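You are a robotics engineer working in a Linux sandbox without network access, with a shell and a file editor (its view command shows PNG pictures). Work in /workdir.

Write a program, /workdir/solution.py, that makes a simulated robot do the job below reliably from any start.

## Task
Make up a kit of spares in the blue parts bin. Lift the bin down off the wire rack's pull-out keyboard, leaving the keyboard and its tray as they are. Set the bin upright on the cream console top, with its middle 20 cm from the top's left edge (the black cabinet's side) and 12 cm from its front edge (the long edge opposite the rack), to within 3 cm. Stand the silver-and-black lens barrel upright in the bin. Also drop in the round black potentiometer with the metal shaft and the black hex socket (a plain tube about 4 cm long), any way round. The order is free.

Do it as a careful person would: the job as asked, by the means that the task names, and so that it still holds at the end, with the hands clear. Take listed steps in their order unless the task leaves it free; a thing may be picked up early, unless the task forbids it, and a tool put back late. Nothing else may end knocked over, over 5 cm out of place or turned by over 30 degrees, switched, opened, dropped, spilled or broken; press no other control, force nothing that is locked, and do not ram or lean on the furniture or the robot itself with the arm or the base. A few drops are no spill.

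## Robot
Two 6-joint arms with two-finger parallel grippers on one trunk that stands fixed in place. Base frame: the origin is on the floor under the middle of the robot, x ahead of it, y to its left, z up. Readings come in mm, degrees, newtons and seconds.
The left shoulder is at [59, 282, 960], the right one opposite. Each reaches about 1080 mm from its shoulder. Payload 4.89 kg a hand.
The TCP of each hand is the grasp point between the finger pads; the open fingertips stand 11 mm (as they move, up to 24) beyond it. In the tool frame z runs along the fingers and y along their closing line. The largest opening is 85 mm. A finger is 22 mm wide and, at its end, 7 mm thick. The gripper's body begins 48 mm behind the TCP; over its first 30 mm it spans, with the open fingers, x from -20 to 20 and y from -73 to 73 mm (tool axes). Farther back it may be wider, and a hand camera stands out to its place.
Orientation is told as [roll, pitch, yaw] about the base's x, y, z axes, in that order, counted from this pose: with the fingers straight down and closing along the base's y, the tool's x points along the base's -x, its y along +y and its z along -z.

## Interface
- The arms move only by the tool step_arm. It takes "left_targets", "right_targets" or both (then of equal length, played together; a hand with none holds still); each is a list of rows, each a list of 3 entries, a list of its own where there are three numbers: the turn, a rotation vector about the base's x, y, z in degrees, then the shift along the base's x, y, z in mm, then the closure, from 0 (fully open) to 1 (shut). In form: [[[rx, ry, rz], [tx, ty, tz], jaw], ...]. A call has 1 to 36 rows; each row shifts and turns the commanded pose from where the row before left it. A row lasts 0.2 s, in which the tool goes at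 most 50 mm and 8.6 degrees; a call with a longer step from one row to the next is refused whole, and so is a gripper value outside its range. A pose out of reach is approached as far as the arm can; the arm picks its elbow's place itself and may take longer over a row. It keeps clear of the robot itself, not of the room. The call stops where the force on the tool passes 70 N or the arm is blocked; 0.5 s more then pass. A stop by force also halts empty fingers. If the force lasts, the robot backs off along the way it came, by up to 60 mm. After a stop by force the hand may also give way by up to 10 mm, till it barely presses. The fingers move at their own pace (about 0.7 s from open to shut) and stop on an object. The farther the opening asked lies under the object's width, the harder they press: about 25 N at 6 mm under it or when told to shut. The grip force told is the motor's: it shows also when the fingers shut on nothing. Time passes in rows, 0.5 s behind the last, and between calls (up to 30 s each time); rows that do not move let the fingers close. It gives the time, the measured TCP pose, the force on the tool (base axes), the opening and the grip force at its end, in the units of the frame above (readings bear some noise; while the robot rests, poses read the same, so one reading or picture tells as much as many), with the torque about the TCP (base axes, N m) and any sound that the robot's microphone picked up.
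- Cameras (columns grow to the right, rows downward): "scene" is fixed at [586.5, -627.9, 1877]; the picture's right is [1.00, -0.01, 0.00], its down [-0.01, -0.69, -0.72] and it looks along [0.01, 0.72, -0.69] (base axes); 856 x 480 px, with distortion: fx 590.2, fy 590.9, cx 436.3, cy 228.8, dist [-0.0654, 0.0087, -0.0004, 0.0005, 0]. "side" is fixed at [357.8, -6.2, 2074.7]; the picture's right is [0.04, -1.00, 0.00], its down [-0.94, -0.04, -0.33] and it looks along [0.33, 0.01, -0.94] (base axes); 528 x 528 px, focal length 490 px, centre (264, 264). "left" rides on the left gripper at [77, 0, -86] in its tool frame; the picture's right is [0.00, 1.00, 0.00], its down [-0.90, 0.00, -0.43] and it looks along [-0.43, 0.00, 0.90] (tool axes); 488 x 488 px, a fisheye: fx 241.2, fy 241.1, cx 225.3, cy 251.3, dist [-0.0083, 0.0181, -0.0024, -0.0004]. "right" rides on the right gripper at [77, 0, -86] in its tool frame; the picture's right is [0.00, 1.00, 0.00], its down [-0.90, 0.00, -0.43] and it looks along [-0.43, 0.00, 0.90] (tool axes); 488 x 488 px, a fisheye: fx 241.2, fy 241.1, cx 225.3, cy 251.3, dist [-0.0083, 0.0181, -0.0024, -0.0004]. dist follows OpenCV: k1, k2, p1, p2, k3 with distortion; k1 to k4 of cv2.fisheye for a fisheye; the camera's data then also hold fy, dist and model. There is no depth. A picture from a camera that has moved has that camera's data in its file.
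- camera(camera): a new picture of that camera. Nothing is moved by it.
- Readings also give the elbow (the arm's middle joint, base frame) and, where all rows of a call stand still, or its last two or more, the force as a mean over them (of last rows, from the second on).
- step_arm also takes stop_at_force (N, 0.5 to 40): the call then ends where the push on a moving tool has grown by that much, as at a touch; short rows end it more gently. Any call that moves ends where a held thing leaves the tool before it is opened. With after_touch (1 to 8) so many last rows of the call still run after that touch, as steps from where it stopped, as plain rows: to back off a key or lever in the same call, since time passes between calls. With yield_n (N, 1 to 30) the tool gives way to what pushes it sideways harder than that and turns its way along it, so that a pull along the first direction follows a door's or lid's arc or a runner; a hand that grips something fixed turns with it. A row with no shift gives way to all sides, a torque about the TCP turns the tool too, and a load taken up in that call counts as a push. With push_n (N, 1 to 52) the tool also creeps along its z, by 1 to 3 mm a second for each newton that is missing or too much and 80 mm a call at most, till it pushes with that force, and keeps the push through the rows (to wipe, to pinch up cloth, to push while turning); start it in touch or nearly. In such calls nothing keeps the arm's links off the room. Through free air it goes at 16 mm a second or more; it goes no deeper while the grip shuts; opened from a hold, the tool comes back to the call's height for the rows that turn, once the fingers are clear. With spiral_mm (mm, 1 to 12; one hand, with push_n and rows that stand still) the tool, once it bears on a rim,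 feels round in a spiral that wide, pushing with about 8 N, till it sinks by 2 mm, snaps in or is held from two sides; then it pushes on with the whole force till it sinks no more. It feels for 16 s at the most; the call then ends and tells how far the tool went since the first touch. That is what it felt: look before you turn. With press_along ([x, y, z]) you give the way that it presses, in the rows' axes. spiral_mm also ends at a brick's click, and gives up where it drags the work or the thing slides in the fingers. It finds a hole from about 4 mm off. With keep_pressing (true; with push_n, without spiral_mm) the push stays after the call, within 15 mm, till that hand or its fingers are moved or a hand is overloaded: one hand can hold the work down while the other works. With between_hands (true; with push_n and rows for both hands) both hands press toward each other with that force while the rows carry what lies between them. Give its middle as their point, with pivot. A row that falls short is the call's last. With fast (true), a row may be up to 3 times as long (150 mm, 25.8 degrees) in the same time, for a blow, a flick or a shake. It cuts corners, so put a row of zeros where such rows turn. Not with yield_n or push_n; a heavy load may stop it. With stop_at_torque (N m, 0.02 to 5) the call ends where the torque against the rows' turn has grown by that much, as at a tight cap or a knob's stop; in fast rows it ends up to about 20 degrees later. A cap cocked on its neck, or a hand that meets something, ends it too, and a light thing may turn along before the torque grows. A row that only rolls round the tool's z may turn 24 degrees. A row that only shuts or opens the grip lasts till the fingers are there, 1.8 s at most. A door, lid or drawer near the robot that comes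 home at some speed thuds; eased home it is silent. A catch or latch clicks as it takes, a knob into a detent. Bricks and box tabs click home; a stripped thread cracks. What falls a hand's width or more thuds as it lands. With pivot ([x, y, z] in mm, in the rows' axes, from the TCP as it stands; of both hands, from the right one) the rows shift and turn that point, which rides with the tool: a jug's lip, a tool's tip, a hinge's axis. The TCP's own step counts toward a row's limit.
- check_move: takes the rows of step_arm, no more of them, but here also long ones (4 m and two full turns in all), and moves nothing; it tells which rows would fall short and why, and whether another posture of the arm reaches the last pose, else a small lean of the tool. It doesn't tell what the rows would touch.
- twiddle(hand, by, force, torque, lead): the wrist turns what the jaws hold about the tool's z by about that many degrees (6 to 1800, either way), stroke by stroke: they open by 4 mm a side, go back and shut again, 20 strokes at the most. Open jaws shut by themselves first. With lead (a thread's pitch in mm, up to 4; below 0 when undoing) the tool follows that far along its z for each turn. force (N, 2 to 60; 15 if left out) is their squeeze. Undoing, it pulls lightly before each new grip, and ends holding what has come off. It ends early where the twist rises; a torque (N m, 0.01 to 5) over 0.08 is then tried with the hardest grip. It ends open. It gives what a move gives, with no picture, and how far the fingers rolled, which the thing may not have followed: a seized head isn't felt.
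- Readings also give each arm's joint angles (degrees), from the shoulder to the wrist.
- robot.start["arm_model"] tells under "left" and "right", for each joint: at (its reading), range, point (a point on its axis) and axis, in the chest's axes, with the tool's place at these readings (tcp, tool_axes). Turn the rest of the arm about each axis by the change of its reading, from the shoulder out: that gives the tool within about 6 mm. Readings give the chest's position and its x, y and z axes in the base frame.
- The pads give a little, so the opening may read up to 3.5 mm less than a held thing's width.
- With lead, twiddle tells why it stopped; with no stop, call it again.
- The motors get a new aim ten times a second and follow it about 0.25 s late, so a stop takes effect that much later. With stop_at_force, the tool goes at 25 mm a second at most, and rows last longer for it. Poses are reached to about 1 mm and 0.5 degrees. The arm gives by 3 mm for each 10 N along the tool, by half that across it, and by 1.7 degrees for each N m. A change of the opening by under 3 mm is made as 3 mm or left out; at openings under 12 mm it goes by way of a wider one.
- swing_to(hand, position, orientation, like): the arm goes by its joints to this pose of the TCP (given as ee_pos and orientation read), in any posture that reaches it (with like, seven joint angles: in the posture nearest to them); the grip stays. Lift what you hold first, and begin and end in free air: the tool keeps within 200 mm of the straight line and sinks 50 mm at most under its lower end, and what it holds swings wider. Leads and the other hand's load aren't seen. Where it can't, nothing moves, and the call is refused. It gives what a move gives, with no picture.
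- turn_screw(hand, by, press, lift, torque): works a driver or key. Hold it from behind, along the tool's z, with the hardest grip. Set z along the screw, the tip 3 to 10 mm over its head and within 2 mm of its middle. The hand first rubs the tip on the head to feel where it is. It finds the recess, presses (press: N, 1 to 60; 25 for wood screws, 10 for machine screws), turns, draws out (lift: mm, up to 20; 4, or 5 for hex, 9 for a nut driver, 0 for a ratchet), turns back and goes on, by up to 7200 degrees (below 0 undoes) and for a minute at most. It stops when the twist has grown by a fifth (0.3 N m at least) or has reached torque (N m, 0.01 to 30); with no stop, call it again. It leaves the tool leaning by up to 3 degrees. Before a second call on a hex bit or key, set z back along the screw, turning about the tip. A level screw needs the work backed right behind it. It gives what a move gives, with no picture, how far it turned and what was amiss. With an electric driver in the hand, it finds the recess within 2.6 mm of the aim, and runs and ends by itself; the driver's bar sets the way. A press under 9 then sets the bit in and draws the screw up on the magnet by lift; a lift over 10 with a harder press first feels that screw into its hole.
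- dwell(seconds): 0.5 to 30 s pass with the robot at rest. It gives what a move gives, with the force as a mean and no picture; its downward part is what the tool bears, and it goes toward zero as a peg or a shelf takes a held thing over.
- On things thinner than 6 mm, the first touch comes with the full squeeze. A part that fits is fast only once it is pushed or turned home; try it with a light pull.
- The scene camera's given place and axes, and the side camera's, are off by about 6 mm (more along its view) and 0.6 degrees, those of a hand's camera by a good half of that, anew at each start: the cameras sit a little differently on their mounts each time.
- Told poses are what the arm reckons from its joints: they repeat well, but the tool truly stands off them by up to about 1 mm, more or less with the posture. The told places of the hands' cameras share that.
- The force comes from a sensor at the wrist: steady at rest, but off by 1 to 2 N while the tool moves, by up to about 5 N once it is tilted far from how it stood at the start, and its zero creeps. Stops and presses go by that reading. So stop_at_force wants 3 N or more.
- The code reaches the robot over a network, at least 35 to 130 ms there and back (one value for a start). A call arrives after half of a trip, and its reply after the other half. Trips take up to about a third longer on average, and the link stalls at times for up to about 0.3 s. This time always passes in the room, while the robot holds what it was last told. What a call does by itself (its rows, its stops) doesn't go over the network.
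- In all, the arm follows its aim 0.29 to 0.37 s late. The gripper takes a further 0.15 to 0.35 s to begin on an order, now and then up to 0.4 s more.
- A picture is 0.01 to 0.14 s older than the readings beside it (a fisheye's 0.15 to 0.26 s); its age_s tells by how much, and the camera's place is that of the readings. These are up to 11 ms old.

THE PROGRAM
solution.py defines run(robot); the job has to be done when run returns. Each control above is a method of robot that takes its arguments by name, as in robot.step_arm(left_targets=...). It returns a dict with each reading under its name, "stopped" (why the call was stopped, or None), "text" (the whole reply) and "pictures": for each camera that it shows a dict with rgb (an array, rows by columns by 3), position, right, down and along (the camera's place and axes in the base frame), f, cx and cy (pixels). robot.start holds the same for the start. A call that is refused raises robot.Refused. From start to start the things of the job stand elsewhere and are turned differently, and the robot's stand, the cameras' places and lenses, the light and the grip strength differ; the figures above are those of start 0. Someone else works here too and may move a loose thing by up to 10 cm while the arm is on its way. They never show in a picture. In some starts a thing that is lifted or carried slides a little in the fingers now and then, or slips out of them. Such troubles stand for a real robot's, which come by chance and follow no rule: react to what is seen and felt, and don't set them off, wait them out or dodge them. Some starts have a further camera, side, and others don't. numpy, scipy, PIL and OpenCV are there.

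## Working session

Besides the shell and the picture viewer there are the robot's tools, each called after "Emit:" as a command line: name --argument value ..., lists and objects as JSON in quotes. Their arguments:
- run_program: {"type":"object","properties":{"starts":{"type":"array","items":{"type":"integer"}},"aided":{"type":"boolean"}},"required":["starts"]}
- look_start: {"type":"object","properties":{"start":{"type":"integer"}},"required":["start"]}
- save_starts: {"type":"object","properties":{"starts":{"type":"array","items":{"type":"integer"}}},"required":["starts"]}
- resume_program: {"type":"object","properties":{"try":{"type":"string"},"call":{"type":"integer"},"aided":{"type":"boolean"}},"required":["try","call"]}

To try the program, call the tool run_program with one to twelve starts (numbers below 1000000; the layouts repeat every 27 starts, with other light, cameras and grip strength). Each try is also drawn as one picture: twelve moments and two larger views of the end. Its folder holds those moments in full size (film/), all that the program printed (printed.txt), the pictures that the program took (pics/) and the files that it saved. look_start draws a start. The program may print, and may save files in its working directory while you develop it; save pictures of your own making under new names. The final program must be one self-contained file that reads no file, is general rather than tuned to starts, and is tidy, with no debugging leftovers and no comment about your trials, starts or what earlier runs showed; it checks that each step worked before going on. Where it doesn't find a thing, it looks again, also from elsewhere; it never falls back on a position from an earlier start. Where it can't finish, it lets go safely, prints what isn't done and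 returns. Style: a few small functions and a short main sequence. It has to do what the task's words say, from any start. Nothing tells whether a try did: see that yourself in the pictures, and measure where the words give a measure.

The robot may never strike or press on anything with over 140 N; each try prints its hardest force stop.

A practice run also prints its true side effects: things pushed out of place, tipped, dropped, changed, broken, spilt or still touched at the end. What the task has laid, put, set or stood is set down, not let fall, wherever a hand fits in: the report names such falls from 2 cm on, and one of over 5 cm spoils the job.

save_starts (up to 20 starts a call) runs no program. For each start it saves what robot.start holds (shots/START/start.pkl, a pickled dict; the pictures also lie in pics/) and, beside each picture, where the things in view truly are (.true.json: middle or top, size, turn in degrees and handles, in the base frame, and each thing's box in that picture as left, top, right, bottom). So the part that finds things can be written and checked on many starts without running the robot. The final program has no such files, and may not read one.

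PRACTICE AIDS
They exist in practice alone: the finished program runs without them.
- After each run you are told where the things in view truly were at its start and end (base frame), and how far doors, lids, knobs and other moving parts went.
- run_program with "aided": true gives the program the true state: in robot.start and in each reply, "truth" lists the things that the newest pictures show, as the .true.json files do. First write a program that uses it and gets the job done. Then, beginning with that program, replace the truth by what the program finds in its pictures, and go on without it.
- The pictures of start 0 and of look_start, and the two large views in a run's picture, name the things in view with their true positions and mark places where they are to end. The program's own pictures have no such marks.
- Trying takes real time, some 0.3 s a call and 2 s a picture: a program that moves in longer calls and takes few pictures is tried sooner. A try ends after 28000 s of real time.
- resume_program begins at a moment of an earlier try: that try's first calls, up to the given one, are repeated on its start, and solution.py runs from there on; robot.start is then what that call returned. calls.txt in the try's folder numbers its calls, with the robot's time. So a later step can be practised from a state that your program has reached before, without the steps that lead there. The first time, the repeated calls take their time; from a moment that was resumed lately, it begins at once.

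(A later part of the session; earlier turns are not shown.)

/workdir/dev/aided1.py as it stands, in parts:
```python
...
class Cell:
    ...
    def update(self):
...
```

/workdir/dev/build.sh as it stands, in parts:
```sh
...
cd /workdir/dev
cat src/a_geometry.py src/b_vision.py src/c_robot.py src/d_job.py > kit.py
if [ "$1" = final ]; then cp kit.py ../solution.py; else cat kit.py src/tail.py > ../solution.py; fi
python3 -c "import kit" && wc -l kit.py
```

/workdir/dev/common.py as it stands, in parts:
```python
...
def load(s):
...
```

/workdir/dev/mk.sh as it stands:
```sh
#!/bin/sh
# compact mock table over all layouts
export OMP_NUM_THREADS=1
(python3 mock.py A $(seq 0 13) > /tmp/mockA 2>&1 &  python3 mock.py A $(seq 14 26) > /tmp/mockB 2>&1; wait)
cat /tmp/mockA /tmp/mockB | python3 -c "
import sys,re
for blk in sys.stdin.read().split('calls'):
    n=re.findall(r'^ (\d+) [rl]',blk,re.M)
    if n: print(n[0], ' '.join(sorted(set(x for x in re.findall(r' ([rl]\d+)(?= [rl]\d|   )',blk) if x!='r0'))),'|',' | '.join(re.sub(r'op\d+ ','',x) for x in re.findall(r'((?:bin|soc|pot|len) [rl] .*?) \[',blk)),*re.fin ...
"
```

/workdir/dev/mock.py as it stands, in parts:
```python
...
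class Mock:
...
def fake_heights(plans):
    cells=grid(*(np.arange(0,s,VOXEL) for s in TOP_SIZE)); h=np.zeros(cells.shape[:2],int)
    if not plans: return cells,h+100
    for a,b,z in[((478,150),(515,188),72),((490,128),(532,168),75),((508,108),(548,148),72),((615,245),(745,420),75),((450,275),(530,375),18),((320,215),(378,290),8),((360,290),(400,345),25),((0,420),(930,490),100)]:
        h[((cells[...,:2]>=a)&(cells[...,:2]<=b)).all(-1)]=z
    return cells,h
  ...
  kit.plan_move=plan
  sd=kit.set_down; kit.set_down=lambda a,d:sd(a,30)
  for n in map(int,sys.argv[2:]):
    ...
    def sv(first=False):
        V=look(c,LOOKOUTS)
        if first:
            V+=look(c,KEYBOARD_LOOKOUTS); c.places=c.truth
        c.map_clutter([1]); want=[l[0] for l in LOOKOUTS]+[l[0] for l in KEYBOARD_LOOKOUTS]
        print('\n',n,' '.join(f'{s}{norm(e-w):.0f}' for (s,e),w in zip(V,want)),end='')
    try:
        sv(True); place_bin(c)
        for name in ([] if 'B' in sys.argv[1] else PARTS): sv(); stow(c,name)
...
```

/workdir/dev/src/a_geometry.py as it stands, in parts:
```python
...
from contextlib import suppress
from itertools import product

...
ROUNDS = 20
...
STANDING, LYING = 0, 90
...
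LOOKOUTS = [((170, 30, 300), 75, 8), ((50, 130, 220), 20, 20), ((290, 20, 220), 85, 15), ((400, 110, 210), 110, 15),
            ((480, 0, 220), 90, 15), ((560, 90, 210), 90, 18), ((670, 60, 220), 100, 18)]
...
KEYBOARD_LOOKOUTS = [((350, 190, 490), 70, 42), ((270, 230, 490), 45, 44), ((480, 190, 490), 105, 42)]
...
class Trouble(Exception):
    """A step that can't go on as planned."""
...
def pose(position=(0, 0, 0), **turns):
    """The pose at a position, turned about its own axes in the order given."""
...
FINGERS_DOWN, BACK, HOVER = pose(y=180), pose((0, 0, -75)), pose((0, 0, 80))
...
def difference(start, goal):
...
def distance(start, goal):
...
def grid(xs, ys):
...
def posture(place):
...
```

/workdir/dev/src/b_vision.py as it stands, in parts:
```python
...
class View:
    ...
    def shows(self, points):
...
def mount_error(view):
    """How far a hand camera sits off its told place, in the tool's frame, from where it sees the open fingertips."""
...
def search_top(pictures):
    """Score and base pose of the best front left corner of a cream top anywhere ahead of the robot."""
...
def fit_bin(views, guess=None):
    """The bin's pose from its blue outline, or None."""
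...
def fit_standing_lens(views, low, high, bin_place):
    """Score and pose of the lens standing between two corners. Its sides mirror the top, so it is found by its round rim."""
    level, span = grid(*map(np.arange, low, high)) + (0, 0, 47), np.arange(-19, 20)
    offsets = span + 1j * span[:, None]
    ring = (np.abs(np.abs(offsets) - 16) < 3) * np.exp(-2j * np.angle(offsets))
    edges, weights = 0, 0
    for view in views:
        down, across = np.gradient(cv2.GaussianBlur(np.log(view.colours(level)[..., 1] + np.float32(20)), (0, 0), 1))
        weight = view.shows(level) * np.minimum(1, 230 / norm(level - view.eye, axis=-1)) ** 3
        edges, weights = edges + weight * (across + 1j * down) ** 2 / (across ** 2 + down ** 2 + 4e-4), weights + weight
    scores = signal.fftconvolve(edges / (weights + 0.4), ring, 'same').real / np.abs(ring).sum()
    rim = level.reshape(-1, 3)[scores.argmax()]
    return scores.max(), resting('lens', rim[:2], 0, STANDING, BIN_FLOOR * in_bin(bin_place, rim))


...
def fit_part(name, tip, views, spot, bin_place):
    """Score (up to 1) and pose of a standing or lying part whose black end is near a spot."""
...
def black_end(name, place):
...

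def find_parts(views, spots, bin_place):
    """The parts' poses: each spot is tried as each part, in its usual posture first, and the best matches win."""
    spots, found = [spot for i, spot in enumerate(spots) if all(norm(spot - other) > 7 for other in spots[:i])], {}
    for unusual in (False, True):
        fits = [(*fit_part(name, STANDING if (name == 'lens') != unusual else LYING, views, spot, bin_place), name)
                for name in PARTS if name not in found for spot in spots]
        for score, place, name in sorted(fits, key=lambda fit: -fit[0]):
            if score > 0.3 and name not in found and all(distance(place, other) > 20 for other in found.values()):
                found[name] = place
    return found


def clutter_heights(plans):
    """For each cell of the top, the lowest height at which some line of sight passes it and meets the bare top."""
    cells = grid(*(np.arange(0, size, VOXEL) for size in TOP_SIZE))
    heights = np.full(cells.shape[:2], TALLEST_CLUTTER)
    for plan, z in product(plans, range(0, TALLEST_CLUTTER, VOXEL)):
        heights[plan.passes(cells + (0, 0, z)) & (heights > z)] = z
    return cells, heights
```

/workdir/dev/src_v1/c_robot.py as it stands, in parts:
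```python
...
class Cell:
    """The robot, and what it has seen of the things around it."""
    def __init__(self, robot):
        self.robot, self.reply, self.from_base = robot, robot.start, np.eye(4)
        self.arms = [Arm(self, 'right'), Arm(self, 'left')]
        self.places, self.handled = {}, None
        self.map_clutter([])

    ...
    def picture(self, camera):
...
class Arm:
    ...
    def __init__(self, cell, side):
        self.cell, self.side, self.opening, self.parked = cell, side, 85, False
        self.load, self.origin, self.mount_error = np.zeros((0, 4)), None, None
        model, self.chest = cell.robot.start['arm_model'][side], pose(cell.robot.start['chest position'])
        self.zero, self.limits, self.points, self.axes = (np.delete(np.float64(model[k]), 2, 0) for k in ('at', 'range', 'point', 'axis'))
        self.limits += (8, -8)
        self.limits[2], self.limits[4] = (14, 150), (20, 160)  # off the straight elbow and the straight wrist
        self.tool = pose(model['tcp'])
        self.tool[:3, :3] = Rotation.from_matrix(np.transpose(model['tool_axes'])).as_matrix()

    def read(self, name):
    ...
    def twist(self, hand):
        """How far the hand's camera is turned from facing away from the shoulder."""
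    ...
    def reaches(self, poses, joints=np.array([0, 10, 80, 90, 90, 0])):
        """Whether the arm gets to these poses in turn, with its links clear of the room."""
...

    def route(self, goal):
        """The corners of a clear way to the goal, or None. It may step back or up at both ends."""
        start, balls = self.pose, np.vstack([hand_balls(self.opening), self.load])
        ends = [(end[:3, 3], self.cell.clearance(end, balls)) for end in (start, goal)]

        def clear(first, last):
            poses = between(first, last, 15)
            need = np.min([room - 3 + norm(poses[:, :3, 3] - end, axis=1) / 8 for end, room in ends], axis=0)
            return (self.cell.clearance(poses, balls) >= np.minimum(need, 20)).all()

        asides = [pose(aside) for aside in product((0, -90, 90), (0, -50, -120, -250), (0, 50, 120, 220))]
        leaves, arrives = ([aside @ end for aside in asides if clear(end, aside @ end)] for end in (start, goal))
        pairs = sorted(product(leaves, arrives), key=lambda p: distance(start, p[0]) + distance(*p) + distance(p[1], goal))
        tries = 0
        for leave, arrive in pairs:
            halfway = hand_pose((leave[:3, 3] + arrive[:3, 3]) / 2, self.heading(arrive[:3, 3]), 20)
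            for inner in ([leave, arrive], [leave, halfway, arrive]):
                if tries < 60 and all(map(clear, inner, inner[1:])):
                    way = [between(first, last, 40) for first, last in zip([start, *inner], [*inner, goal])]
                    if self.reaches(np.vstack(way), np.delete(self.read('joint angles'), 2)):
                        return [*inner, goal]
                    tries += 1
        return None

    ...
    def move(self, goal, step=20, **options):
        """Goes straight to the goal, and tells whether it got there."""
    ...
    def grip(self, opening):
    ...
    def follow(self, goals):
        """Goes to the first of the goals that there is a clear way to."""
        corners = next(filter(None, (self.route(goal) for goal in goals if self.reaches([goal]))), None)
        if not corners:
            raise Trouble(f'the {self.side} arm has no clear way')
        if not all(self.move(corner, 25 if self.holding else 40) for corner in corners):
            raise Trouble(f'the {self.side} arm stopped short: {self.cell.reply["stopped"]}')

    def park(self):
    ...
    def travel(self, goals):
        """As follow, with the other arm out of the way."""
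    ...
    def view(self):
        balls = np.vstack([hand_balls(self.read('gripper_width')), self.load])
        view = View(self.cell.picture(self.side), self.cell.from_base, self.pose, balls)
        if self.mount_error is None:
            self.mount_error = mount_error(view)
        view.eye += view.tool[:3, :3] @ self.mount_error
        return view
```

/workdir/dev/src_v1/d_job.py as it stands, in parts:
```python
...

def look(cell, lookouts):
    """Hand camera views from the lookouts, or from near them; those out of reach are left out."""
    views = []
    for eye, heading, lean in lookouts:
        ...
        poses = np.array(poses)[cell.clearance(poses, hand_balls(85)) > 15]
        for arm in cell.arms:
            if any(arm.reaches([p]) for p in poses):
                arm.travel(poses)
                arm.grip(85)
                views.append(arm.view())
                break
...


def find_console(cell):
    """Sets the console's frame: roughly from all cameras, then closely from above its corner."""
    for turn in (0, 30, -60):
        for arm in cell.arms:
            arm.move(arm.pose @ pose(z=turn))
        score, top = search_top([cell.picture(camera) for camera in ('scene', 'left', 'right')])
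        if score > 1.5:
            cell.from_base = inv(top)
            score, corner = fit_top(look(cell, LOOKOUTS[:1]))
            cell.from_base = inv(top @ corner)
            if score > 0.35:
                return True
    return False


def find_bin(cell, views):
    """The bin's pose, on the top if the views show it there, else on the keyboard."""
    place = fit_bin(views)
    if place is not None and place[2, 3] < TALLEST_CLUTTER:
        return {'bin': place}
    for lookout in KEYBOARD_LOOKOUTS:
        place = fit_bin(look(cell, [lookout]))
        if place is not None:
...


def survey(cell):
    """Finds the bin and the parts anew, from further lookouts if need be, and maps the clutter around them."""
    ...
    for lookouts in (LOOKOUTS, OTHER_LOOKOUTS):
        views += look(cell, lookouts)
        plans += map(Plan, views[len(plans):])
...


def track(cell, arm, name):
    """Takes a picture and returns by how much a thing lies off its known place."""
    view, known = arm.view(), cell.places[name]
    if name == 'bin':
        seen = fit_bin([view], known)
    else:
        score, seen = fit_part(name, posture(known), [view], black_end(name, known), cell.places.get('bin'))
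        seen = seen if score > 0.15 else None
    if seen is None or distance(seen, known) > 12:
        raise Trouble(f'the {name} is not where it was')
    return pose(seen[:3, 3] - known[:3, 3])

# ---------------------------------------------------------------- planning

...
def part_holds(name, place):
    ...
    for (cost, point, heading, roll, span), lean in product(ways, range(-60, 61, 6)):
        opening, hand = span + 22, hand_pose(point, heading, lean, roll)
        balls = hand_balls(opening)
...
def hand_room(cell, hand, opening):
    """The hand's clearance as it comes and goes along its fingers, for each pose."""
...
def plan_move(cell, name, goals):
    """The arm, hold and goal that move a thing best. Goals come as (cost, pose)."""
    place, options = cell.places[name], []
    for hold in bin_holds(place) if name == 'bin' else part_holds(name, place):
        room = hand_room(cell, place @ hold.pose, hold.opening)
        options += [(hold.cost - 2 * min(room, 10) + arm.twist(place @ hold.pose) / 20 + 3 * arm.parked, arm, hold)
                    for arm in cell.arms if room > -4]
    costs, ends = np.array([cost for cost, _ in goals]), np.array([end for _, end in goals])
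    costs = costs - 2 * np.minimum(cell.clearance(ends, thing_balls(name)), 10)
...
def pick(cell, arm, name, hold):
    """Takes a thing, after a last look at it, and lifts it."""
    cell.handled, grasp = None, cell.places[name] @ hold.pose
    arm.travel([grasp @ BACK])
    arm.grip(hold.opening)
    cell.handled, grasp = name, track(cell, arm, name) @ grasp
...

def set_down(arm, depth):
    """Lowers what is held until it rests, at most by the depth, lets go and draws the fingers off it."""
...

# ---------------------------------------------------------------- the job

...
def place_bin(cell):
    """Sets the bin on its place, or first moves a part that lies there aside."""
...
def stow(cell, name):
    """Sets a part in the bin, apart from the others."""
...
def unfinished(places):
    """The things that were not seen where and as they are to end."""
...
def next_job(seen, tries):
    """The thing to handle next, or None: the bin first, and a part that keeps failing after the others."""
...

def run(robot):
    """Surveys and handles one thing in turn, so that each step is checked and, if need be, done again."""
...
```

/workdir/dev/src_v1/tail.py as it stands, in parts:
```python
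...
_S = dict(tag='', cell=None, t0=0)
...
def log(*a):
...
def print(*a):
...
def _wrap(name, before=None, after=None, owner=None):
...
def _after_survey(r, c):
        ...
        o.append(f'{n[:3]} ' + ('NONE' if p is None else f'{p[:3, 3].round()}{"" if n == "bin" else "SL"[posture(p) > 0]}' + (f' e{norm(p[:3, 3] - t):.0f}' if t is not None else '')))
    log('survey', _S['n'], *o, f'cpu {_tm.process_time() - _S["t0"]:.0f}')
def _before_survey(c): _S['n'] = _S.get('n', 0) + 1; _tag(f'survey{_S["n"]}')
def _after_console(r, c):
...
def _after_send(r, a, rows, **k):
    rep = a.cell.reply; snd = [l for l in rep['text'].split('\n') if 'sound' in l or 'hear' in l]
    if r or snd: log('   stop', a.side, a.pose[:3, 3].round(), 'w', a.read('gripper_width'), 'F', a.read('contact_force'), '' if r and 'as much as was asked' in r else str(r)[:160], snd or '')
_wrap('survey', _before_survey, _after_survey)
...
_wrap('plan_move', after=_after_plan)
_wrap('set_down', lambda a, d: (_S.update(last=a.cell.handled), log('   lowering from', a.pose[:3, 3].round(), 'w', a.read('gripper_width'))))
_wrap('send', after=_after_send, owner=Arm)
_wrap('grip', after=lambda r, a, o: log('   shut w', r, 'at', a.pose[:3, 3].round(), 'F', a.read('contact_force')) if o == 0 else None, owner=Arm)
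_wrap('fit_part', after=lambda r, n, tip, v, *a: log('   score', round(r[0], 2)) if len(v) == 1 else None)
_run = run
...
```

```bash
cd /workdir/dev; python3 - <<'E'
s=open('src/b_vision.py').read()
s=s.replace('grid(*map(np.arange, low, high)) + (0, 0, 47)','grid(*map(np.arange, low, high)) + (0, 0, 44)')
a=s.index('def find_parts'); b=s.index('def clutter_heights')
s=s[:a]+'''def find_parts(views, spots, bin_place):
    """The parts' poses. Each spot is tried as each part, in its usual posture first, and the best matches win."""
    spots, found = [spot for i, spot in enumerate(spots) if all(norm(spot - other) > 7 for other in spots[:i])], {}

    def fits(postures):
        return [(*fit_part(name, tip, views, spot, bin_place), name) for name, tip in postures.items() if name not in found for spot in spots]

    def accept(candidates):
        for score, place, name in sorted(candidates, key=lambda fit: -fit[0]):
            if score > 0.28 and name not in found and all(distance(place, other) > 18 for other in found.values()):
                found[name] = place

    accept([(*fit_standing_lens(views, (-20, -20), (760, 430), bin_place), 'lens')])
    accept(fits({'socket': LYING, 'potentiometer': LYING}))
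    accept(fits({'socket': STANDING, 'potentiometer': STANDING, 'lens': LYING}))
    return found


def find_again(name, view, known, bin_place):
    """The pose of a thing near its known one, from one close view, or None."""
    if name == 'bin':
        return fit_bin([view], known)
    if name == 'lens' and posture(known) == STANDING:
        score, place = fit_standing_lens([view], known[:2, 3] - 40, known[:2, 3] + 40, bin_place)
    else:
        score, place = fit_part(name, posture(known), [view], black_end(name, known), bin_place)
    return place if score > 0.2 else None


'''+s[b:]
open('src/b_vision.py','w').write(s)

s=open('src/c_robot.py').read()
s=s.replace("self.places, self.handled = {}, None","self.places, self.handled, self.grasps = {}, None, []")
s=s.replace("np.zeros((0, 4)), None, None\n","np.zeros((0, 4)), None, np.zeros(3)\n")
s=s.replace("""        if self.mount_error is None:
""","""        if self.opening == 85 and not self.mount_error.any():
""")
s=s.replace("def route(self, goal):","def route(self, goal, margin):").replace("np.minimum(need, 20)","np.minimum(need, margin)")
s=s.replace('"""The corners of a clear way to the goal, or None. It may step back or up at both ends."""','"""The corners of a way to the goal that keeps a margin off the room, or None. It may step aside at both ends."""')
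s=s.replace("""        corners = next(filter(None, (self.route(goal) for goal in goals if self.reaches([goal]))), None)
""","""        reachable = islice((goal for goal in goals if self.reaches([goal])), 3)
        corners = next(filter(None, (self.route(goal, margin) for goal in reachable for margin in (20, 6))), None)
""")
open('src/c_robot.py','w').write(s)
s=open('src/a_geometry.py').read().replace('from itertools import product','from itertools import islice, product'); open('src/a_geometry.py','w').write(s)

s=open('src/d_job.py').read()
s=s.replace('''def look(cell, lookouts):
    """Hand camera views from the lookouts, or from near them; those out of reach are left out."""''','''def look(cell, lookouts, arms):
    """Views from the lookouts, or from near them, each by the first of the arms that reaches it."""''')
s=s.replace("""        for arm in cell.arms:
            if any(arm.reaches([p]) for p in poses):""","""        for arm in arms:
            if any(arm.reaches([p]) for p in poses):""")
a=s.index('def find_console'); b=s.index('def find_bin')
s=s[:a]+'''def find_console(cell):
    """Sets the console's frame: roughly from all cameras, then closely by each hand from above its corner."""
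    for turn in (0, 30, -60):
        for arm in cell.arms:
            arm.move(arm.pose @ pose(z=turn))
        score, top = search_top([cell.picture(camera) for camera in ('scene', 'left', 'right')])
        if score > 1.5:
            cell.from_base, fits = inv(top), []
            for arm in reversed(cell.arms):
                with suppress(Trouble):
                    fits += map(fit_top, look(cell, LOOKOUTS[:1], [arm]))
            for score, corner in reversed(fits):
                if score > 0.35:
                    cell.from_base = inv(top @ corner)
                    return True
            cell.from_base = np.eye(4)
    return False


'''+s[b:]
s=s.replace("fit_bin(look(cell, [lookout]))","fit_bin(look(cell, [lookout], cell.arms))").replace("views += look(cell, lookouts)","views += look(cell, lookouts, cell.arms)")
a=s.index('def track'); b=s.index('# ---------------------------------------------------------------- planning')
s=s[:a]+'''def track(cell, arm, name):
    """Checks in a new picture that a thing is still at its place, and returns a shift halfway to where it shows."""
    known = cell.places[name]
    seen = find_again(name, arm.view(), known, cell.places.get('bin'))
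    if seen is None or distance(seen, known) > 12:
        raise Trouble(f'the {name} is not where it was')
    return pose((seen[:3, 3] - known[:3, 3]) / 2)


'''+s[b:]
s=s.replace("opening, hand = span + 22,","opening, hand = span + 20,")
s=s.replace('''        room = hand_room(cell, place @ hold.pose, hold.opening)
        options += [(hold.cost - 2 * min(room, 10) + arm.twist(place @ hold.pose) / 20 + 3 * arm.parked, arm, hold)
                    for arm in cell.arms if room > -4]
''','''        grasp = place @ hold.pose
        room = hand_room(cell, grasp, hold.opening)
        repeats = sum(distance(grasp, old) < 30 and norm(difference(grasp, old)[0]) < 20 for old in cell.grasps)
        options += [(hold.cost + 4 * repeats - 2 * min(room, 10) + arm.twist(grasp) / 20 + 3 * arm.parked, arm, hold)
                    for arm in cell.arms if room > -4]
''')
s=s.replace('"""The arm, hold and goal that move a thing best. Goals come as (cost, pose)."""','"""The arm, hold and goal that move a thing best; a grasp that was tried before costs more. Goals come as (cost, pose)."""')
s=s.replace("""    cell.handled, grasp = None, cell.places[name] @ hold.pose
    arm.travel""","""    cell.handled, grasp = None, cell.places[name] @ hold.pose
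    cell.grasps.append(grasp)
    arm.travel""")
a=s.index('def set_down'); b=s.index('# ---------------------------------------------------------------- the job')
s=s[:a]+'''def lower(arm, height):
    """Lowers what is held until it rests, or the hand is down to a height."""
    arm.move(pose((0, 0, height - arm.pose[2, 3])) @ arm.pose, 4, stop_at_force=7)


def release(arm):
    arm.grip(max(arm.read('gripper_width') + 18, 30))
    arm.load = arm.load[:0]
    arm.move(arm.pose @ BACK)


def move_thing(cell, name, goals):
    cell.handled = name
    arm, hold, goal = plan_move(cell, name, goals)
    pick(cell, arm, name, hold)
    end = goal @ hold.pose
    arm.travel([HOVER @ end])
    lower(arm, end[2, 3] - 15)
    if not arm.holding or distance(arm.pose, end) > 20:
        raise Trouble(f'the {name} did not get to its place')
    release(arm)
    cell.places[name], cell.handled = goal, None


def let_go(cell):
    """After a failed step: what is still held is set down where it came from, or else where it is."""
    for arm in cell.arms:
        if arm.holding:
            with suppress(Trouble):
                arm.travel([HOVER @ arm.origin])
            lower(arm, 0)
            release(arm)
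        arm.load = arm.load[:0]
    cell.handled = None


'''+s[b:]
a=s.index('def run(')
s=s[:a]+'''def make_kit(cell):
    """Surveys and handles one thing in turn, so that each step is checked and, if need be, done again."""
    seen, tries = {}, Counter()
    for _ in range(ROUNDS):
        try:
            seen = survey(cell)
            name = next_job(seen, tries)
            if name is None:
                break
            tries[name] += 1
            seen.pop(name)
            place_bin(cell) if name == 'bin' else stow(cell, name)
        except Trouble as trouble:
            print(f'Looking again: {trouble}.')
            let_go(cell)
    return unfinished(seen)


def run(robot):
    cell = Cell(robot)
    if not find_console(cell):
        print('Nothing is done: the console top was not found.')
        return
    todo = make_kit(cell)
    for arm in cell.arms:
        with suppress(Trouble):
            arm.park()
    print(f'Not seen in place: the {", the ".join(todo)}.' if todo else 'The kit is made up.')
'''
open('src/d_job.py','w').write(s)

s=open('src/tail.py').read()
s=s.replace("_wrap('set_down', lambda a, d: (_S.update(last=a.cell.handled), log('   lowering from', a.pose[:3, 3].round(), 'w', a.read('gripper_width'))))","_wrap('lower', lambda a, d: _S.update(last=a.cell.handled), lambda r, a, d: log('   lowered to', round(a.pose[2, 3] - d - 15, 1), 'w', a.read('gripper_width')))")
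s=s.replace("_wrap('fit_part', after=lambda r, n, tip, v, *a: log('   score', round(r[0], 2)) if len(v) == 1 else None)","""_wrap('fit_part', after=lambda r, n, tip, v, *a: log('   score', round(r[0], 2)) if len(v) == 1 else _S.setdefault('sc', {}).__setitem__(n[:3] + str(tip), max(round(float(r[0]), 2), _S.get('sc', {}).get(n[:3] + str(tip), 0))))
_wrap('fit_standing_lens', after=lambda r, v, *a: log('   score', round(r[0], 2)) if len(v) == 1 else _S.setdefault('sc', {}).__setitem__('ring', round(float(r[0]), 2)))
_wrap('mount_error', after=lambda r, v: log('   mount', r))""")
s=s.replace("""f'cpu {_tm.process_time() - _S["t0"]:.0f}')\ndef _before_survey""","""*(f'{k}:{v}' for k, v in _S.pop('sc', {}).items()), f'cpu {_tm.process_time() - _S["t0"]:.0f}')\ndef _before_survey""")
s=s.replace("    if r or snd: log(","    if (r and 'as much as was asked' not in r) or snd or (r and a.opening): log(")
open('src/tail.py','w').write(s)

s=open('mock.py').read()
a=s.index("    for a,b,z in[((478"); b=s.index("    return cells,h\nif")
s=s[:a]+"    h=np.load('heights47.npy')\n"+s[b:]
s=s.replace("look(c,LOOKOUTS)","look(c,LOOKOUTS,c.arms)").replace("look(c,KEYBOARD_LOOKOUTS)","look(c,KEYBOARD_LOOKOUTS,c.arms)")
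s=s.replace("  sd=kit.set_down; kit.set_down=lambda a,d:sd(a,30)","  sd=kit.lower; kit.lower=lambda a,d:sd(a,d+15)")
s=s.replace("        sv(True); place_bin(c)","        print('\\n',n,*(f'{s}{norm(e-LOOKOUTS[0][0]):.0f}' for s,e in look(c,LOOKOUTS[:1],c.arms[1:])),'   ',end='')\n        sv(True); place_bin(c)")
open('mock.py','w').write(s)
E
./build.sh && time ./mk.sh
```

```text
911 kit.py
0 l0 r32 r76 | bin l c6 h0 tilt30 r8 | soc r c7 h-248 tilt13 r10 | pot r c11 h-221 tilt22 r9 | len r c0 h0 tilt0 r15
1 l0 r32 | bin l c5 h0 tilt25 r7 | soc r c7 h-248 tilt13 r10 | pot r c11 h-221 tilt22 r9 | len r c1 h90 tilt12 r6
2 l0 | bin r c10 h90 tilt34 r12 | soc r c7 h-248 tilt13 r10 | pot r c11 h-221 tilt22 r9 | len r c0 h75 tilt0 r27
3 l0 | bin r c10 h90 tilt34 r12 | soc r c7 h-248 tilt13 r10 | pot r c11 h-221 tilt22 r9 | len r c6 h90 tilt30 r22
4 l0 | bin r c5 h90 tilt10 r12 | soc r c7 h-248 tilt13 r10 | pot r c11 h-221 tilt22 r9 | len r c1 h90 tilt12 r5
5 l0 r32 | bin l c7 h90 tilt20 r11 | soc r c7 h-248 tilt13 r10 | pot r c11 h-221 tilt22 r9 | len r c6 h90 tilt30 r19
6 l0 r32 | bin l c7 h90 tilt20 r11 | soc r c7 h-248 tilt13 r10 | pot r c11 h-221 tilt22 r9 | len r c1 h90 tilt12 r6
7 l0 r32 | bin l c5 h0 tilt25 r7 | soc r c7 h-248 tilt13 r10 | pot r c11 h-221 tilt22 r9 | len r c0 h75 tilt0 r13
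8 l0 r76 | bin l c4 h0 tilt20 r7 | soc r c7 h-248 tilt13 r10 | pot r c11 h-221 tilt22 r9 | len r c0 h60 tilt6 r11
9 l0 | bin r c10 h90 tilt34 r12 | soc r c7 h-248 tilt13 r10 | pot r c11 h-221 tilt22 r9 | len r c0 h75 tilt0 r27
10 l0 r76 | bin l c7 h0 tilt35 r8 | soc r c7 h-248 tilt13 r10 | pot r c11 h-221 tilt22 r9 | len r c0 h15 tilt0 r15
11 l0 r32 | bin l c7 h90 tilt20 r11 | soc r c7 h-248 tilt13 r10 | pot r c11 h-221 tilt22 r9 | len r c0 h90 tilt0 r11
12 l0 | bin r c5 h90 tilt10 r12 | soc r c7 h-248 tilt13 r10 | pot r c11 h-221 tilt22 r9 | len r c0 h75 tilt0 r23
13 l0 | bin r c10 h90 tilt34 r12 | soc r c7 h-248 tilt13 r10 | pot r c11 h-221 tilt22 r9 | len r c0 h75 tilt0 r27
14 l0 r76 | bin l c5 h0 tilt25 r7 | soc r c7 h-248 tilt13 r10 | pot r c11 h-221 tilt22 r9 | len r c0 h75 tilt0 r15
15 l0 r32 r76 | bin l c6 h0 tilt30 r8 | soc r c7 h-248 tilt13 r10 | pot r c11 h-221 tilt22 r9 | len r c4 h90 tilt24 r16
16 l0 r32 r76 | bin l c6 h0 tilt30 r8 | soc r c7 h-248 tilt13 r10 | pot r c11 h-221 tilt22 r9 | len r c2 h90 tilt18 r7
17 l0 r32 | bin l c5 h0 tilt25 r7 | soc r c7 h-248 tilt13 r10 | pot r c11 h-221 tilt22 r9 | len r c0 h75 tilt0 r27
18 l0 r32 | bin l c5 h0 tilt25 r7 | soc r c7 h-248 tilt13 r10 | pot r c11 h-221 tilt22 r9 | len r c0 h75 tilt0 r27
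19 l0 | bin r c10 h90 tilt34 r12 | soc r c7 h-248 tilt13 r10 | pot r c11 h-221 tilt22 r9 | len r c0 h60 tilt0 r27
20 l0 r76 | bin l c7 h0 tilt35 r8 | soc r c7 h-248 tilt13 r10 | pot r c11 h-221 tilt22 r9 | len r c6 h90 tilt30 r23
21 l0 r32 | bin l c7 h90 tilt20 r11 | soc r c7 h-248 tilt13 r10 | pot r c11 h-221 tilt22 r9 | len r c0 h75 tilt0 r27
22 l0 | bin r c10 h90 tilt34 r12 | soc r c7 h-248 tilt13 r10 | pot r c11 h-221 tilt22 r9 | len r c0 h75 tilt0 r16
23 l0 | bin r c10 h90 tilt34 r12 | soc r c7 h-248 tilt13 r10 | pot r c11 h-221 tilt22 r9 | len r c4 h90 tilt24 r10
24 l0 r32 | bin l c5 h0 tilt25 r7 | soc r c7 h-248 tilt13 r10 | pot r c11 h-221 tilt22 r9 | len r c0 h-225 tilt0 r13
25 l0 r76 | bin l c5 h0 tilt25 r7 | soc r c7 h-248 tilt13 r10 | pot r c11 h-221 tilt22 r9 | len r c0 h75 tilt0 r27
26 l0 r76 | bin l c4 h0 tilt20 r7 | soc r c7 h-248 tilt13 r10 | pot r c11 h-221 tilt22 r9 | len r c0 h-225 tilt0 r15
real	2m16.669s
user	4m26.303s
sys	0m0.542s
```

Emit:
run_program --starts '[53,54,55,56,57,58]' --aided true

```text
start 53: the program ran to its end; ended at 261 s after 141 calls; force stops 0; side effects: none; picture: runs/010_start53/film.png
truly, at the start (base frame, mm): parts bin top [825.0, 189.0, 1240.0], turned -45.0 degrees; console top top [615.0, 120.0, 920.0], turned -45.0 degrees; focus lens middle [556.0, 5.0, 943.0], turned -74.0 degrees; ten turn potentiometer middle [879.0, -2.0, 931.0], turned -70.0 degrees; hex socket middle [829.0, -3.0, 927.0], turned 80.0 degrees; tape measure middle [747.0, -45.0, 958.0], turned -45.0 degrees; record sheet middle [742.0, -61.0, 920.0], its own corners [[634.0, -59.0, 920.0], [733.0, -169.0, 920.0], [851.0, -62.0, 920.0], [752.0, 48.0, 921.0]], 100% lying open
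truly, at the end (base frame, mm): parts bin top [510.0, 156.0, 924.0], turned -44.0 degrees; console top top [615.0, 120.0, 920.0], turned -45.0 degrees; focus lens middle [480.0, 183.0, 947.0], turned -54.0 degrees; ten turn potentiometer middle [486.0, 132.0, 936.0], turned 13.0 degrees; hex socket middle [558.0, 152.0, 931.0], turned 42.0 degrees; right cabinet door middle [520.0, 836.0, 1331.0], turned to 0.0 degrees (shut 0.0, open 96.0); tray keyboard escape key middle [753.0, 367.0, 1237.0], slid to -0.0 (shut 0.0, open 3.0); monitor menu button middle [807.0, 443.0, 1372.0], slid to -0.0 (shut 0.0, open 2.0); monitor minus button middle [825.0, 426.0, 1372.0], slid to -0.0 (shut 0.0, open 2.0)
truly, parts that move: tray keyboard space key slides from 0 (shut) to 3 (open) mm: -0 at the start, -0 to -0 on the way, -0 at the end; fuse case lid turns from 0 (shut) to 160 (open) degrees: -0 at the start, -0 to -0 on the way, -0 at the end; keyboard tray slides from 0 (shut) to 200 (open) mm: 200 at the start, 200 to 200 on the way, 200 at the end; tip box lid turns from 0 (shut) to 150 (open) degrees: -0 at the start, -0 to -0 on the way, -0 at the end; tray keyboard escape key slides from 0 (shut) to 3 (open) mm: -0 at the start, -0 to -0 on the way, -0 at the end; right cabinet door turns from 0 (shut) to 96 (open) degrees: 0 at the start, 0 to 0 on the way, 0 at the end; monitor menu button slides from 0 (shut) to 2 (open) mm: -0 at the start, -0 to -0 on the way, -0 at the end; monitor minus button slides from 0 (shut) to 2 (open) mm: -0 at the start, -0 to -0 on the way, -0 at the end
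The kit is made up.

start 54: the program ran to its end; ended at 267 s after 141 calls; force stops 0; side effects: none; picture: runs/010_start54/film.png
truly, at the start (base frame, mm): parts bin top [861.0, 83.0, 1240.0], turned -45.0 degrees; console top top [651.0, 14.0, 920.0], turned -45.0 degrees; focus lens middle [639.0, -46.0, 943.0], turned -58.0 degrees; ten turn potentiometer middle [914.0, -108.0, 931.0], turned -70.0 degrees; hex socket middle [864.0, -109.0, 927.0], turned 80.0 degrees; tape measure middle [782.0, -151.0, 958.0], turned -45.0 degrees; record sheet middle [778.0, -167.0, 920.0], its own corners [[669.0, -165.0, 920.0], [768.0, -275.0, 920.0], [887.0, -168.0, 920.0], [788.0, -58.0, 921.0]], 100% lying open
truly, at the end (base frame, mm): parts bin top [546.0, 49.0, 924.0], turned -45.0 degrees; console top top [651.0, 14.0, 920.0], turned -45.0 degrees; focus lens middle [519.0, 75.0, 947.0], turned -38.0 degrees; ten turn potentiometer middle [549.0, 49.0, 936.0], turned -129.0 degrees; hex socket middle [596.0, 44.0, 931.0], turned 41.0 degrees; right cabinet door middle [555.0, 730.0, 1331.0], turned to 0.0 degrees (shut 0.0, open 96.0); cabinet handle middle [410.0, 822.0, 1266.0], turned to -0.0 degrees (shut 0.0, open 80.0)
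truly, parts that move: tray keyboard space key slides from 0 (shut) to 3 (open) mm: -0 at the start, -0 to -0 on the way, -0 at the end; fuse case lid turns from 0 (shut) to 160 (open) degrees: -0 at the start, -0 to -0 on the way, -0 at the end; keyboard tray slides from 0 (shut) to 200 (open) mm: 200 at the start, 200 to 200 on the way, 200 at the end; tray keyboard escape key slides from 0 (shut) to 3 (open) mm: -0 at the start, -0 to -0 on the way, -0 at the end; tip box lid turns from 0 (shut) to 150 (open) degrees: -0 at the start, -0 to -0 on the way, -0 at the end; right cabinet door turns from 0 (shut) to 96 (open) degrees: 0 at the start, 0 to 0 on the way, 0 at the end; cabinet handle turns from 0 (shut) to 80 (open) degrees: -0 at the start, -0 to -0 on the way, -0 at the end; tweezer leg turns from 0 (shut) to 4 (open) degrees: -0 at the start, -0 to -0 on the way, -0 at the end
The kit is made up.

start 55: the program ran to its end; ended at 690 s after 350 calls; force stops 0; side effects: focus lens tipped; focus lens on the floor; picture: runs/010_start55/film.png
truly, at the start (base frame, mm): parts bin top [825.0, 118.0, 1240.0], turned -45.0 degrees; console top top [615.0, 49.0, 920.0], turned -45.0 degrees; focus lens middle [579.0, 168.0, 943.0], turned 132.0 degrees; ten turn potentiometer middle [879.0, -73.0, 931.0], turned -70.0 degrees; hex socket middle [829.0, -74.0, 927.0], turned 80.0 degrees; tape measure middle [747.0, -116.0, 958.0], turned -45.0 degrees; record sheet middle [742.0, -132.0, 920.0], its own corners [[634.0, -130.0, 920.0], [733.0, -240.0, 920.0], [851.0, -133.0, 920.0], [752.0, -23.0, 921.0]], 100% lying open; gauge bar middle [833.0, -235.0, 922.0], turned -125.0 degrees
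truly, at the end (base frame, mm): parts bin top [517.0, 84.0, 924.0], turned -45.0 degrees; console top top [615.0, 49.0, 920.0], turned -45.0 degrees; focus lens middle [260.0, 78.0, 19.0], turned -125.0 degrees; ten turn potentiometer middle [459.0, 137.0, 936.0], turned -131.0 degrees; hex socket middle [565.0, 79.0, 931.0], turned 41.0 degrees; right cabinet door middle [520.0, 765.0, 1331.0], turned to 0.0 degrees (shut 0.0, open 96.0); cabinet handle middle [375.0, 858.0, 1266.0], turned to -0.0 degrees (shut 0.0, open 80.0); tray keyboard escape key middle [753.0, 296.0, 1237.0], slid to -0.0 (shut 0.0, open 3.0); monitor menu button middle [807.0, 373.0, 1372.0], slid to -0.0 (shut 0.0, open 2.0)
truly, parts that move: tray keyboard space key slides from 0 (shut) to 3 (open) mm: -0 at the start, -0 to -0 on the way, -0 at the end; fuse case lid turns from 0 (shut) to 160 (open) degrees: -0 at the start, -0 to -0 on the way, -0 at the end; keyboard tray slides from 0 (shut) to 200 (open) mm: 200 at the start, 200 to 200 on the way, 200 at the end; tip box lid turns from 0 (shut) to 150 (open) degrees: -0 at the start, -0 to -0 on the way, -0 at the end; tray keyboard escape key slides from 0 (shut) to 3 (open) mm: -0 at the start, -0 to -0 on the way, -0 at the end; right cabinet door turns from 0 (shut) to 96 (open) degrees: 0 at the start, 0 to 0 on the way, 0 at the end; cabinet handle turns from 0 (shut) to 80 (open) degrees: -0 at the start, -0 to -0 on the way, -0 at the end; monitor menu button slides from 0 (shut) to 2 (open) mm: -0 at the start, -0 to -0 on the way, -0 at the end
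Looking again: the lens did not get to its place.
Looking again: the right arm stopped short: stopped in row 12 (right hand): the held thing left the tool; the commanded pose is now the measured one.
Looking again: the lens is not where it was.
Looking again: the lens is not where it was.
Looking again: the right arm stopped short: None.
Looking again: the right arm stopped short: None.
Not seen in place: the lens.

start 56: the program ran to its end; ended at 252 s after 139 calls; force stops 0; side effects: none; picture: runs/010_start56/film.png
truly, at the start (base frame, mm): parts bin top [790.0, 82.0, 1240.0], turned -45.0 degrees; console top top [580.0, 14.0, 920.0], turned -45.0 degrees; focus lens middle [593.0, -117.0, 943.0], turned -178.0 degrees; ten turn potentiometer middle [844.0, -108.0, 931.0], turned -70.0 degrees; hex socket middle [794.0, -109.0, 927.0], turned 80.0 degrees; tape measure middle [712.0, -151.0, 958.0], turned -45.0 degrees; record sheet middle [707.0, -167.0, 920.0], its own corners [[598.0, -165.0, 920.0], [697.0, -275.0, 920.0], [816.0, -168.0, 920.0], [717.0, -58.0, 921.0]], 100% lying open; gauge bar middle [797.0, -270.0, 922.0], turned -125.0 degrees; keyboard tray middle [789.0, 54.0, 1195.0], slid to 200.0 (shut 0.0, open 200.0); tray keyboard space key middle [740.0, 95.0, 1229.0], slid to -0.0 (shut 0.0, open 3.0); micro fuse middle [649.0, 14.0, 927.0], turned -107.0 degrees; steel straightedge middle [835.0, -279.0, 923.0], turned -125.0 degrees
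truly, at the end (base frame, mm): parts bin top [473.0, 51.0, 924.0], turned -45.0 degrees; console top top [580.0, 14.0, 920.0], turned -45.0 degrees; focus lens middle [443.0, 79.0, 947.0], turned -118.0 degrees; ten turn potentiometer middle [478.0, 0.0, 936.0], turned 119.0 degrees; hex socket middle [522.0, 44.0, 931.0], turned 12.0 degrees; right cabinet door middle [484.0, 730.0, 1331.0], turned to 0.0 degrees (shut 0.0, open 96.0); cabinet handle middle [340.0, 822.0, 1266.0], turned to -0.0 degrees (shut 0.0, open 80.0); monitor menu button middle [772.0, 337.0, 1372.0], slid to -0.0 (shut 0.0, open 2.0); tray keyboard escape key middle [718.0, 261.0, 1237.0], slid to -0.0 (shut 0.0, open 3.0); monitor minus button middle [789.0, 320.0, 1372.0], slid to -0.0 (shut 0.0, open 2.0)
truly, parts that move: keyboard tray slides from 0 (shut) to 200 (open) mm: 200 at the start, 200 to 200 on the way, 200 at the end; tray keyboard space key slides from 0 (shut) to 3 (open) mm: -0 at the start, -0 to -0 on the way, -0 at the end; fuse case lid turns from 0 (shut) to 160 (open) degrees: -0 at the start, -0 to -0 on the way, -0 at the end; tip box lid turns from 0 (shut) to 150 (open) degrees: -0 at the start, -0 to -0 on the way, -0 at the end; tray keyboard escape key slides from 0 (shut) to 3 (open) mm: -0 at the start, -0 to -0 on the way, -0 at the end; right cabinet door turns from 0 (shut) to 96 (open) degrees: 0 at the start, 0 to 0 on the way, 0 at the end; cabinet handle turns from 0 (shut) to 80 (open) degrees: -0 at the start, -0 to -0 on the way, -0 at the end; monitor menu button slides from 0 (shut) to 2 (open) mm: -0 at the start, -0 to -0 on the way, -0 at the end
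The kit is made up.

start 57: the program ran to its end; ended at 266 s after 139 calls; force stops 0; side effects: none; picture: runs/010_start57/film.png
truly, at the start (base frame, mm): parts bin top [790.0, 82.0, 1240.0], turned -45.0 degrees; console top top [580.0, 14.0, 920.0], turned -45.0 degrees; focus lens middle [613.0, 141.0, 943.0], turned -78.0 degrees; ten turn potentiometer middle [844.0, -108.0, 931.0], turned -70.0 degrees; hex socket middle [794.0, -109.0, 927.0], turned 80.0 degrees; tray keyboard escape key middle [718.0, 261.0, 1237.0], slid to -0.0 (shut 0.0, open 3.0); tray keyboard space key middle [740.0, 95.0, 1229.0], slid to -0.0 (shut 0.0, open 3.0); monitor menu button middle [772.0, 337.0, 1372.0], slid to -0.0 (shut 0.0, open 2.0); monitor minus button middle [789.0, 320.0, 1372.0], slid to -0.0 (shut 0.0, open 2.0); monitor plus button middle [807.0, 302.0, 1372.0], slid to -0.0 (shut 0.0, open 2.0); monitor size button middle [825.0, 284.0, 1372.0], slid to -0.0 (shut 0.0, open 2.0); keyboard tray middle [789.0, 54.0, 1195.0], slid to 200.0 (shut 0.0, open 200.0); monitor okay button middle [844.0, 266.0, 1372.0], slid to -0.0 (shut 0.0, open 2.0); steel tweezers middle [716.0, 254.0, 923.0], turned -45.0 degrees; tape measure middle [712.0, -151.0, 958.0], turned -45.0 degrees; tweezer leg middle [716.0, 261.0, 923.0], turned to -0.0 degrees (shut 0.0, open 4.0)
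truly, at the end (base frame, mm): parts bin top [473.0, 49.0, 924.0], turned -45.0 degrees; console top top [580.0, 14.0, 920.0], turned -45.0 degrees; focus lens middle [445.0, 75.0, 947.0], turned -58.0 degrees; ten turn potentiometer middle [479.0, -4.0, 936.0], turned 117.0 degrees; hex socket middle [524.0, 41.0, 931.0], turned 10.0 degrees; right cabinet door middle [484.0, 730.0, 1331.0], turned to 0.0 degrees (shut 0.0, open 96.0); cabinet handle middle [340.0, 822.0, 1266.0], turned to -0.0 degrees (shut 0.0, open 80.0); monitor menu button middle [772.0, 337.0, 1372.0], slid to -0.0 (shut 0.0, open 2.0); tray keyboard escape key middle [718.0, 261.0, 1237.0], slid to -0.0 (shut 0.0, open 3.0); monitor minus button middle [789.0, 320.0, 1372.0], slid to -0.0 (shut 0.0, open 2.0)
truly, parts that move: tray keyboard escape key slides from 0 (shut) to 3 (open) mm: -0 at the start, -0 to -0 on the way, -0 at the end; tray keyboard space key slides from 0 (shut) to 3 (open) mm: -0 at the start, -0 to -0 on the way, -0 at the end; monitor menu button slides from 0 (shut) to 2 (open) mm: -0 at the start, -0 to -0 on the way, -0 at the end; monitor minus button slides from 0 (shut) to 2 (open) mm: -0 at the start, -0 to -0 on the way, -0 at the end; monitor plus button slides from 0 (shut) to 2 (open) mm: -0 at the start, -0 to -0 on the way, -0 at the end; monitor size button slides from 0 (shut) to 2 (open) mm: -0 at the start, -0 to -0 on the way, -0 at the end; keyboard tray slides from 0 (shut) to 200 (open) mm: 200 at the start, 200 to 200 on the way, 200 at the end; monitor okay button slides from 0 (shut) to 2 (open) mm: -0 at the start, -0 to -0 on the way, -0 at the end
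The kit is made up.

start 58: the program ran to its end; ended at 296 s after 155 calls; force stops 0; side effects: none; picture: runs/010_start58/film.png
truly, at the start (base frame, mm): parts bin top [717.0, -500.0, 1240.0], turned -90.0 degrees; console top top [520.0, -400.0, 920.0], turned -90.0 degrees; focus lens middle [582.0, -331.0, 943.0], turned 136.0 degrees; ten turn potentiometer middle [620.0, -673.0, 931.0], turned -115.0 degrees; hex socket middle [584.0, -638.0, 927.0], turned 35.0 degrees
truly, at the end (base frame, mm): parts bin top [472.0, -298.0, 924.0], turned -90.0 degrees; console top top [520.0, -400.0, 920.0], turned -90.0 degrees; focus lens middle [471.0, -257.0, 947.0], turned 156.0 degrees; ten turn potentiometer middle [443.0, -296.0, 936.0], turned 65.0 degrees; hex socket middle [502.0, -332.0, 931.0], turned 16.0 degrees; tray keyboard space key middle [690.0, -456.0, 1229.0], slid to -0.0 (shut 0.0, open 3.0); keyboard tray middle [695.0, -520.0, 1195.0], slid to 200.0 (shut 0.0, open 200.0); tray keyboard enter key middle [728.0, -577.0, 1232.0], slid to -0.0 (shut 0.0, open 3.0); tray keyboard middle [733.0, -526.0, 1217.0], turned -90.0 degrees
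truly, parts that move: tray keyboard space key slides from 0 (shut) to 3 (open) mm: -0 at the start, -0 to -0 on the way, -0 at the end; keyboard tray slides from 0 (shut) to 200 (open) mm: 200 at the start, 200 to 200 on the way, 200 at the end; fuse case lid turns from 0 (shut) to 160 (open) degrees: -0 at the start, -0 to -0 on the way, -0 at the end; tray keyboard escape key slides from 0 (shut) to 3 (open) mm: -0 at the start, -0 to -0 on the way, -0 at the end; tip box lid turns from 0 (shut) to 150 (open) degrees: -0 at the start, -0 to -0 on the way, -0 at the end; tweezer leg turns from 0 (shut) to 4 (open) degrees: -0 at the start, -0 to -0 on the way, -0 at the end; probe needle case lid turns from 0 (shut) to 160 (open) degrees: -0 at the start, -0 to -0 on the way, -0 at the end; tape hook slides from 0 (shut) to 280 (open) mm: 0 at the start, 0 to 0 on the way, 0 at the end
The kit is made up.
```

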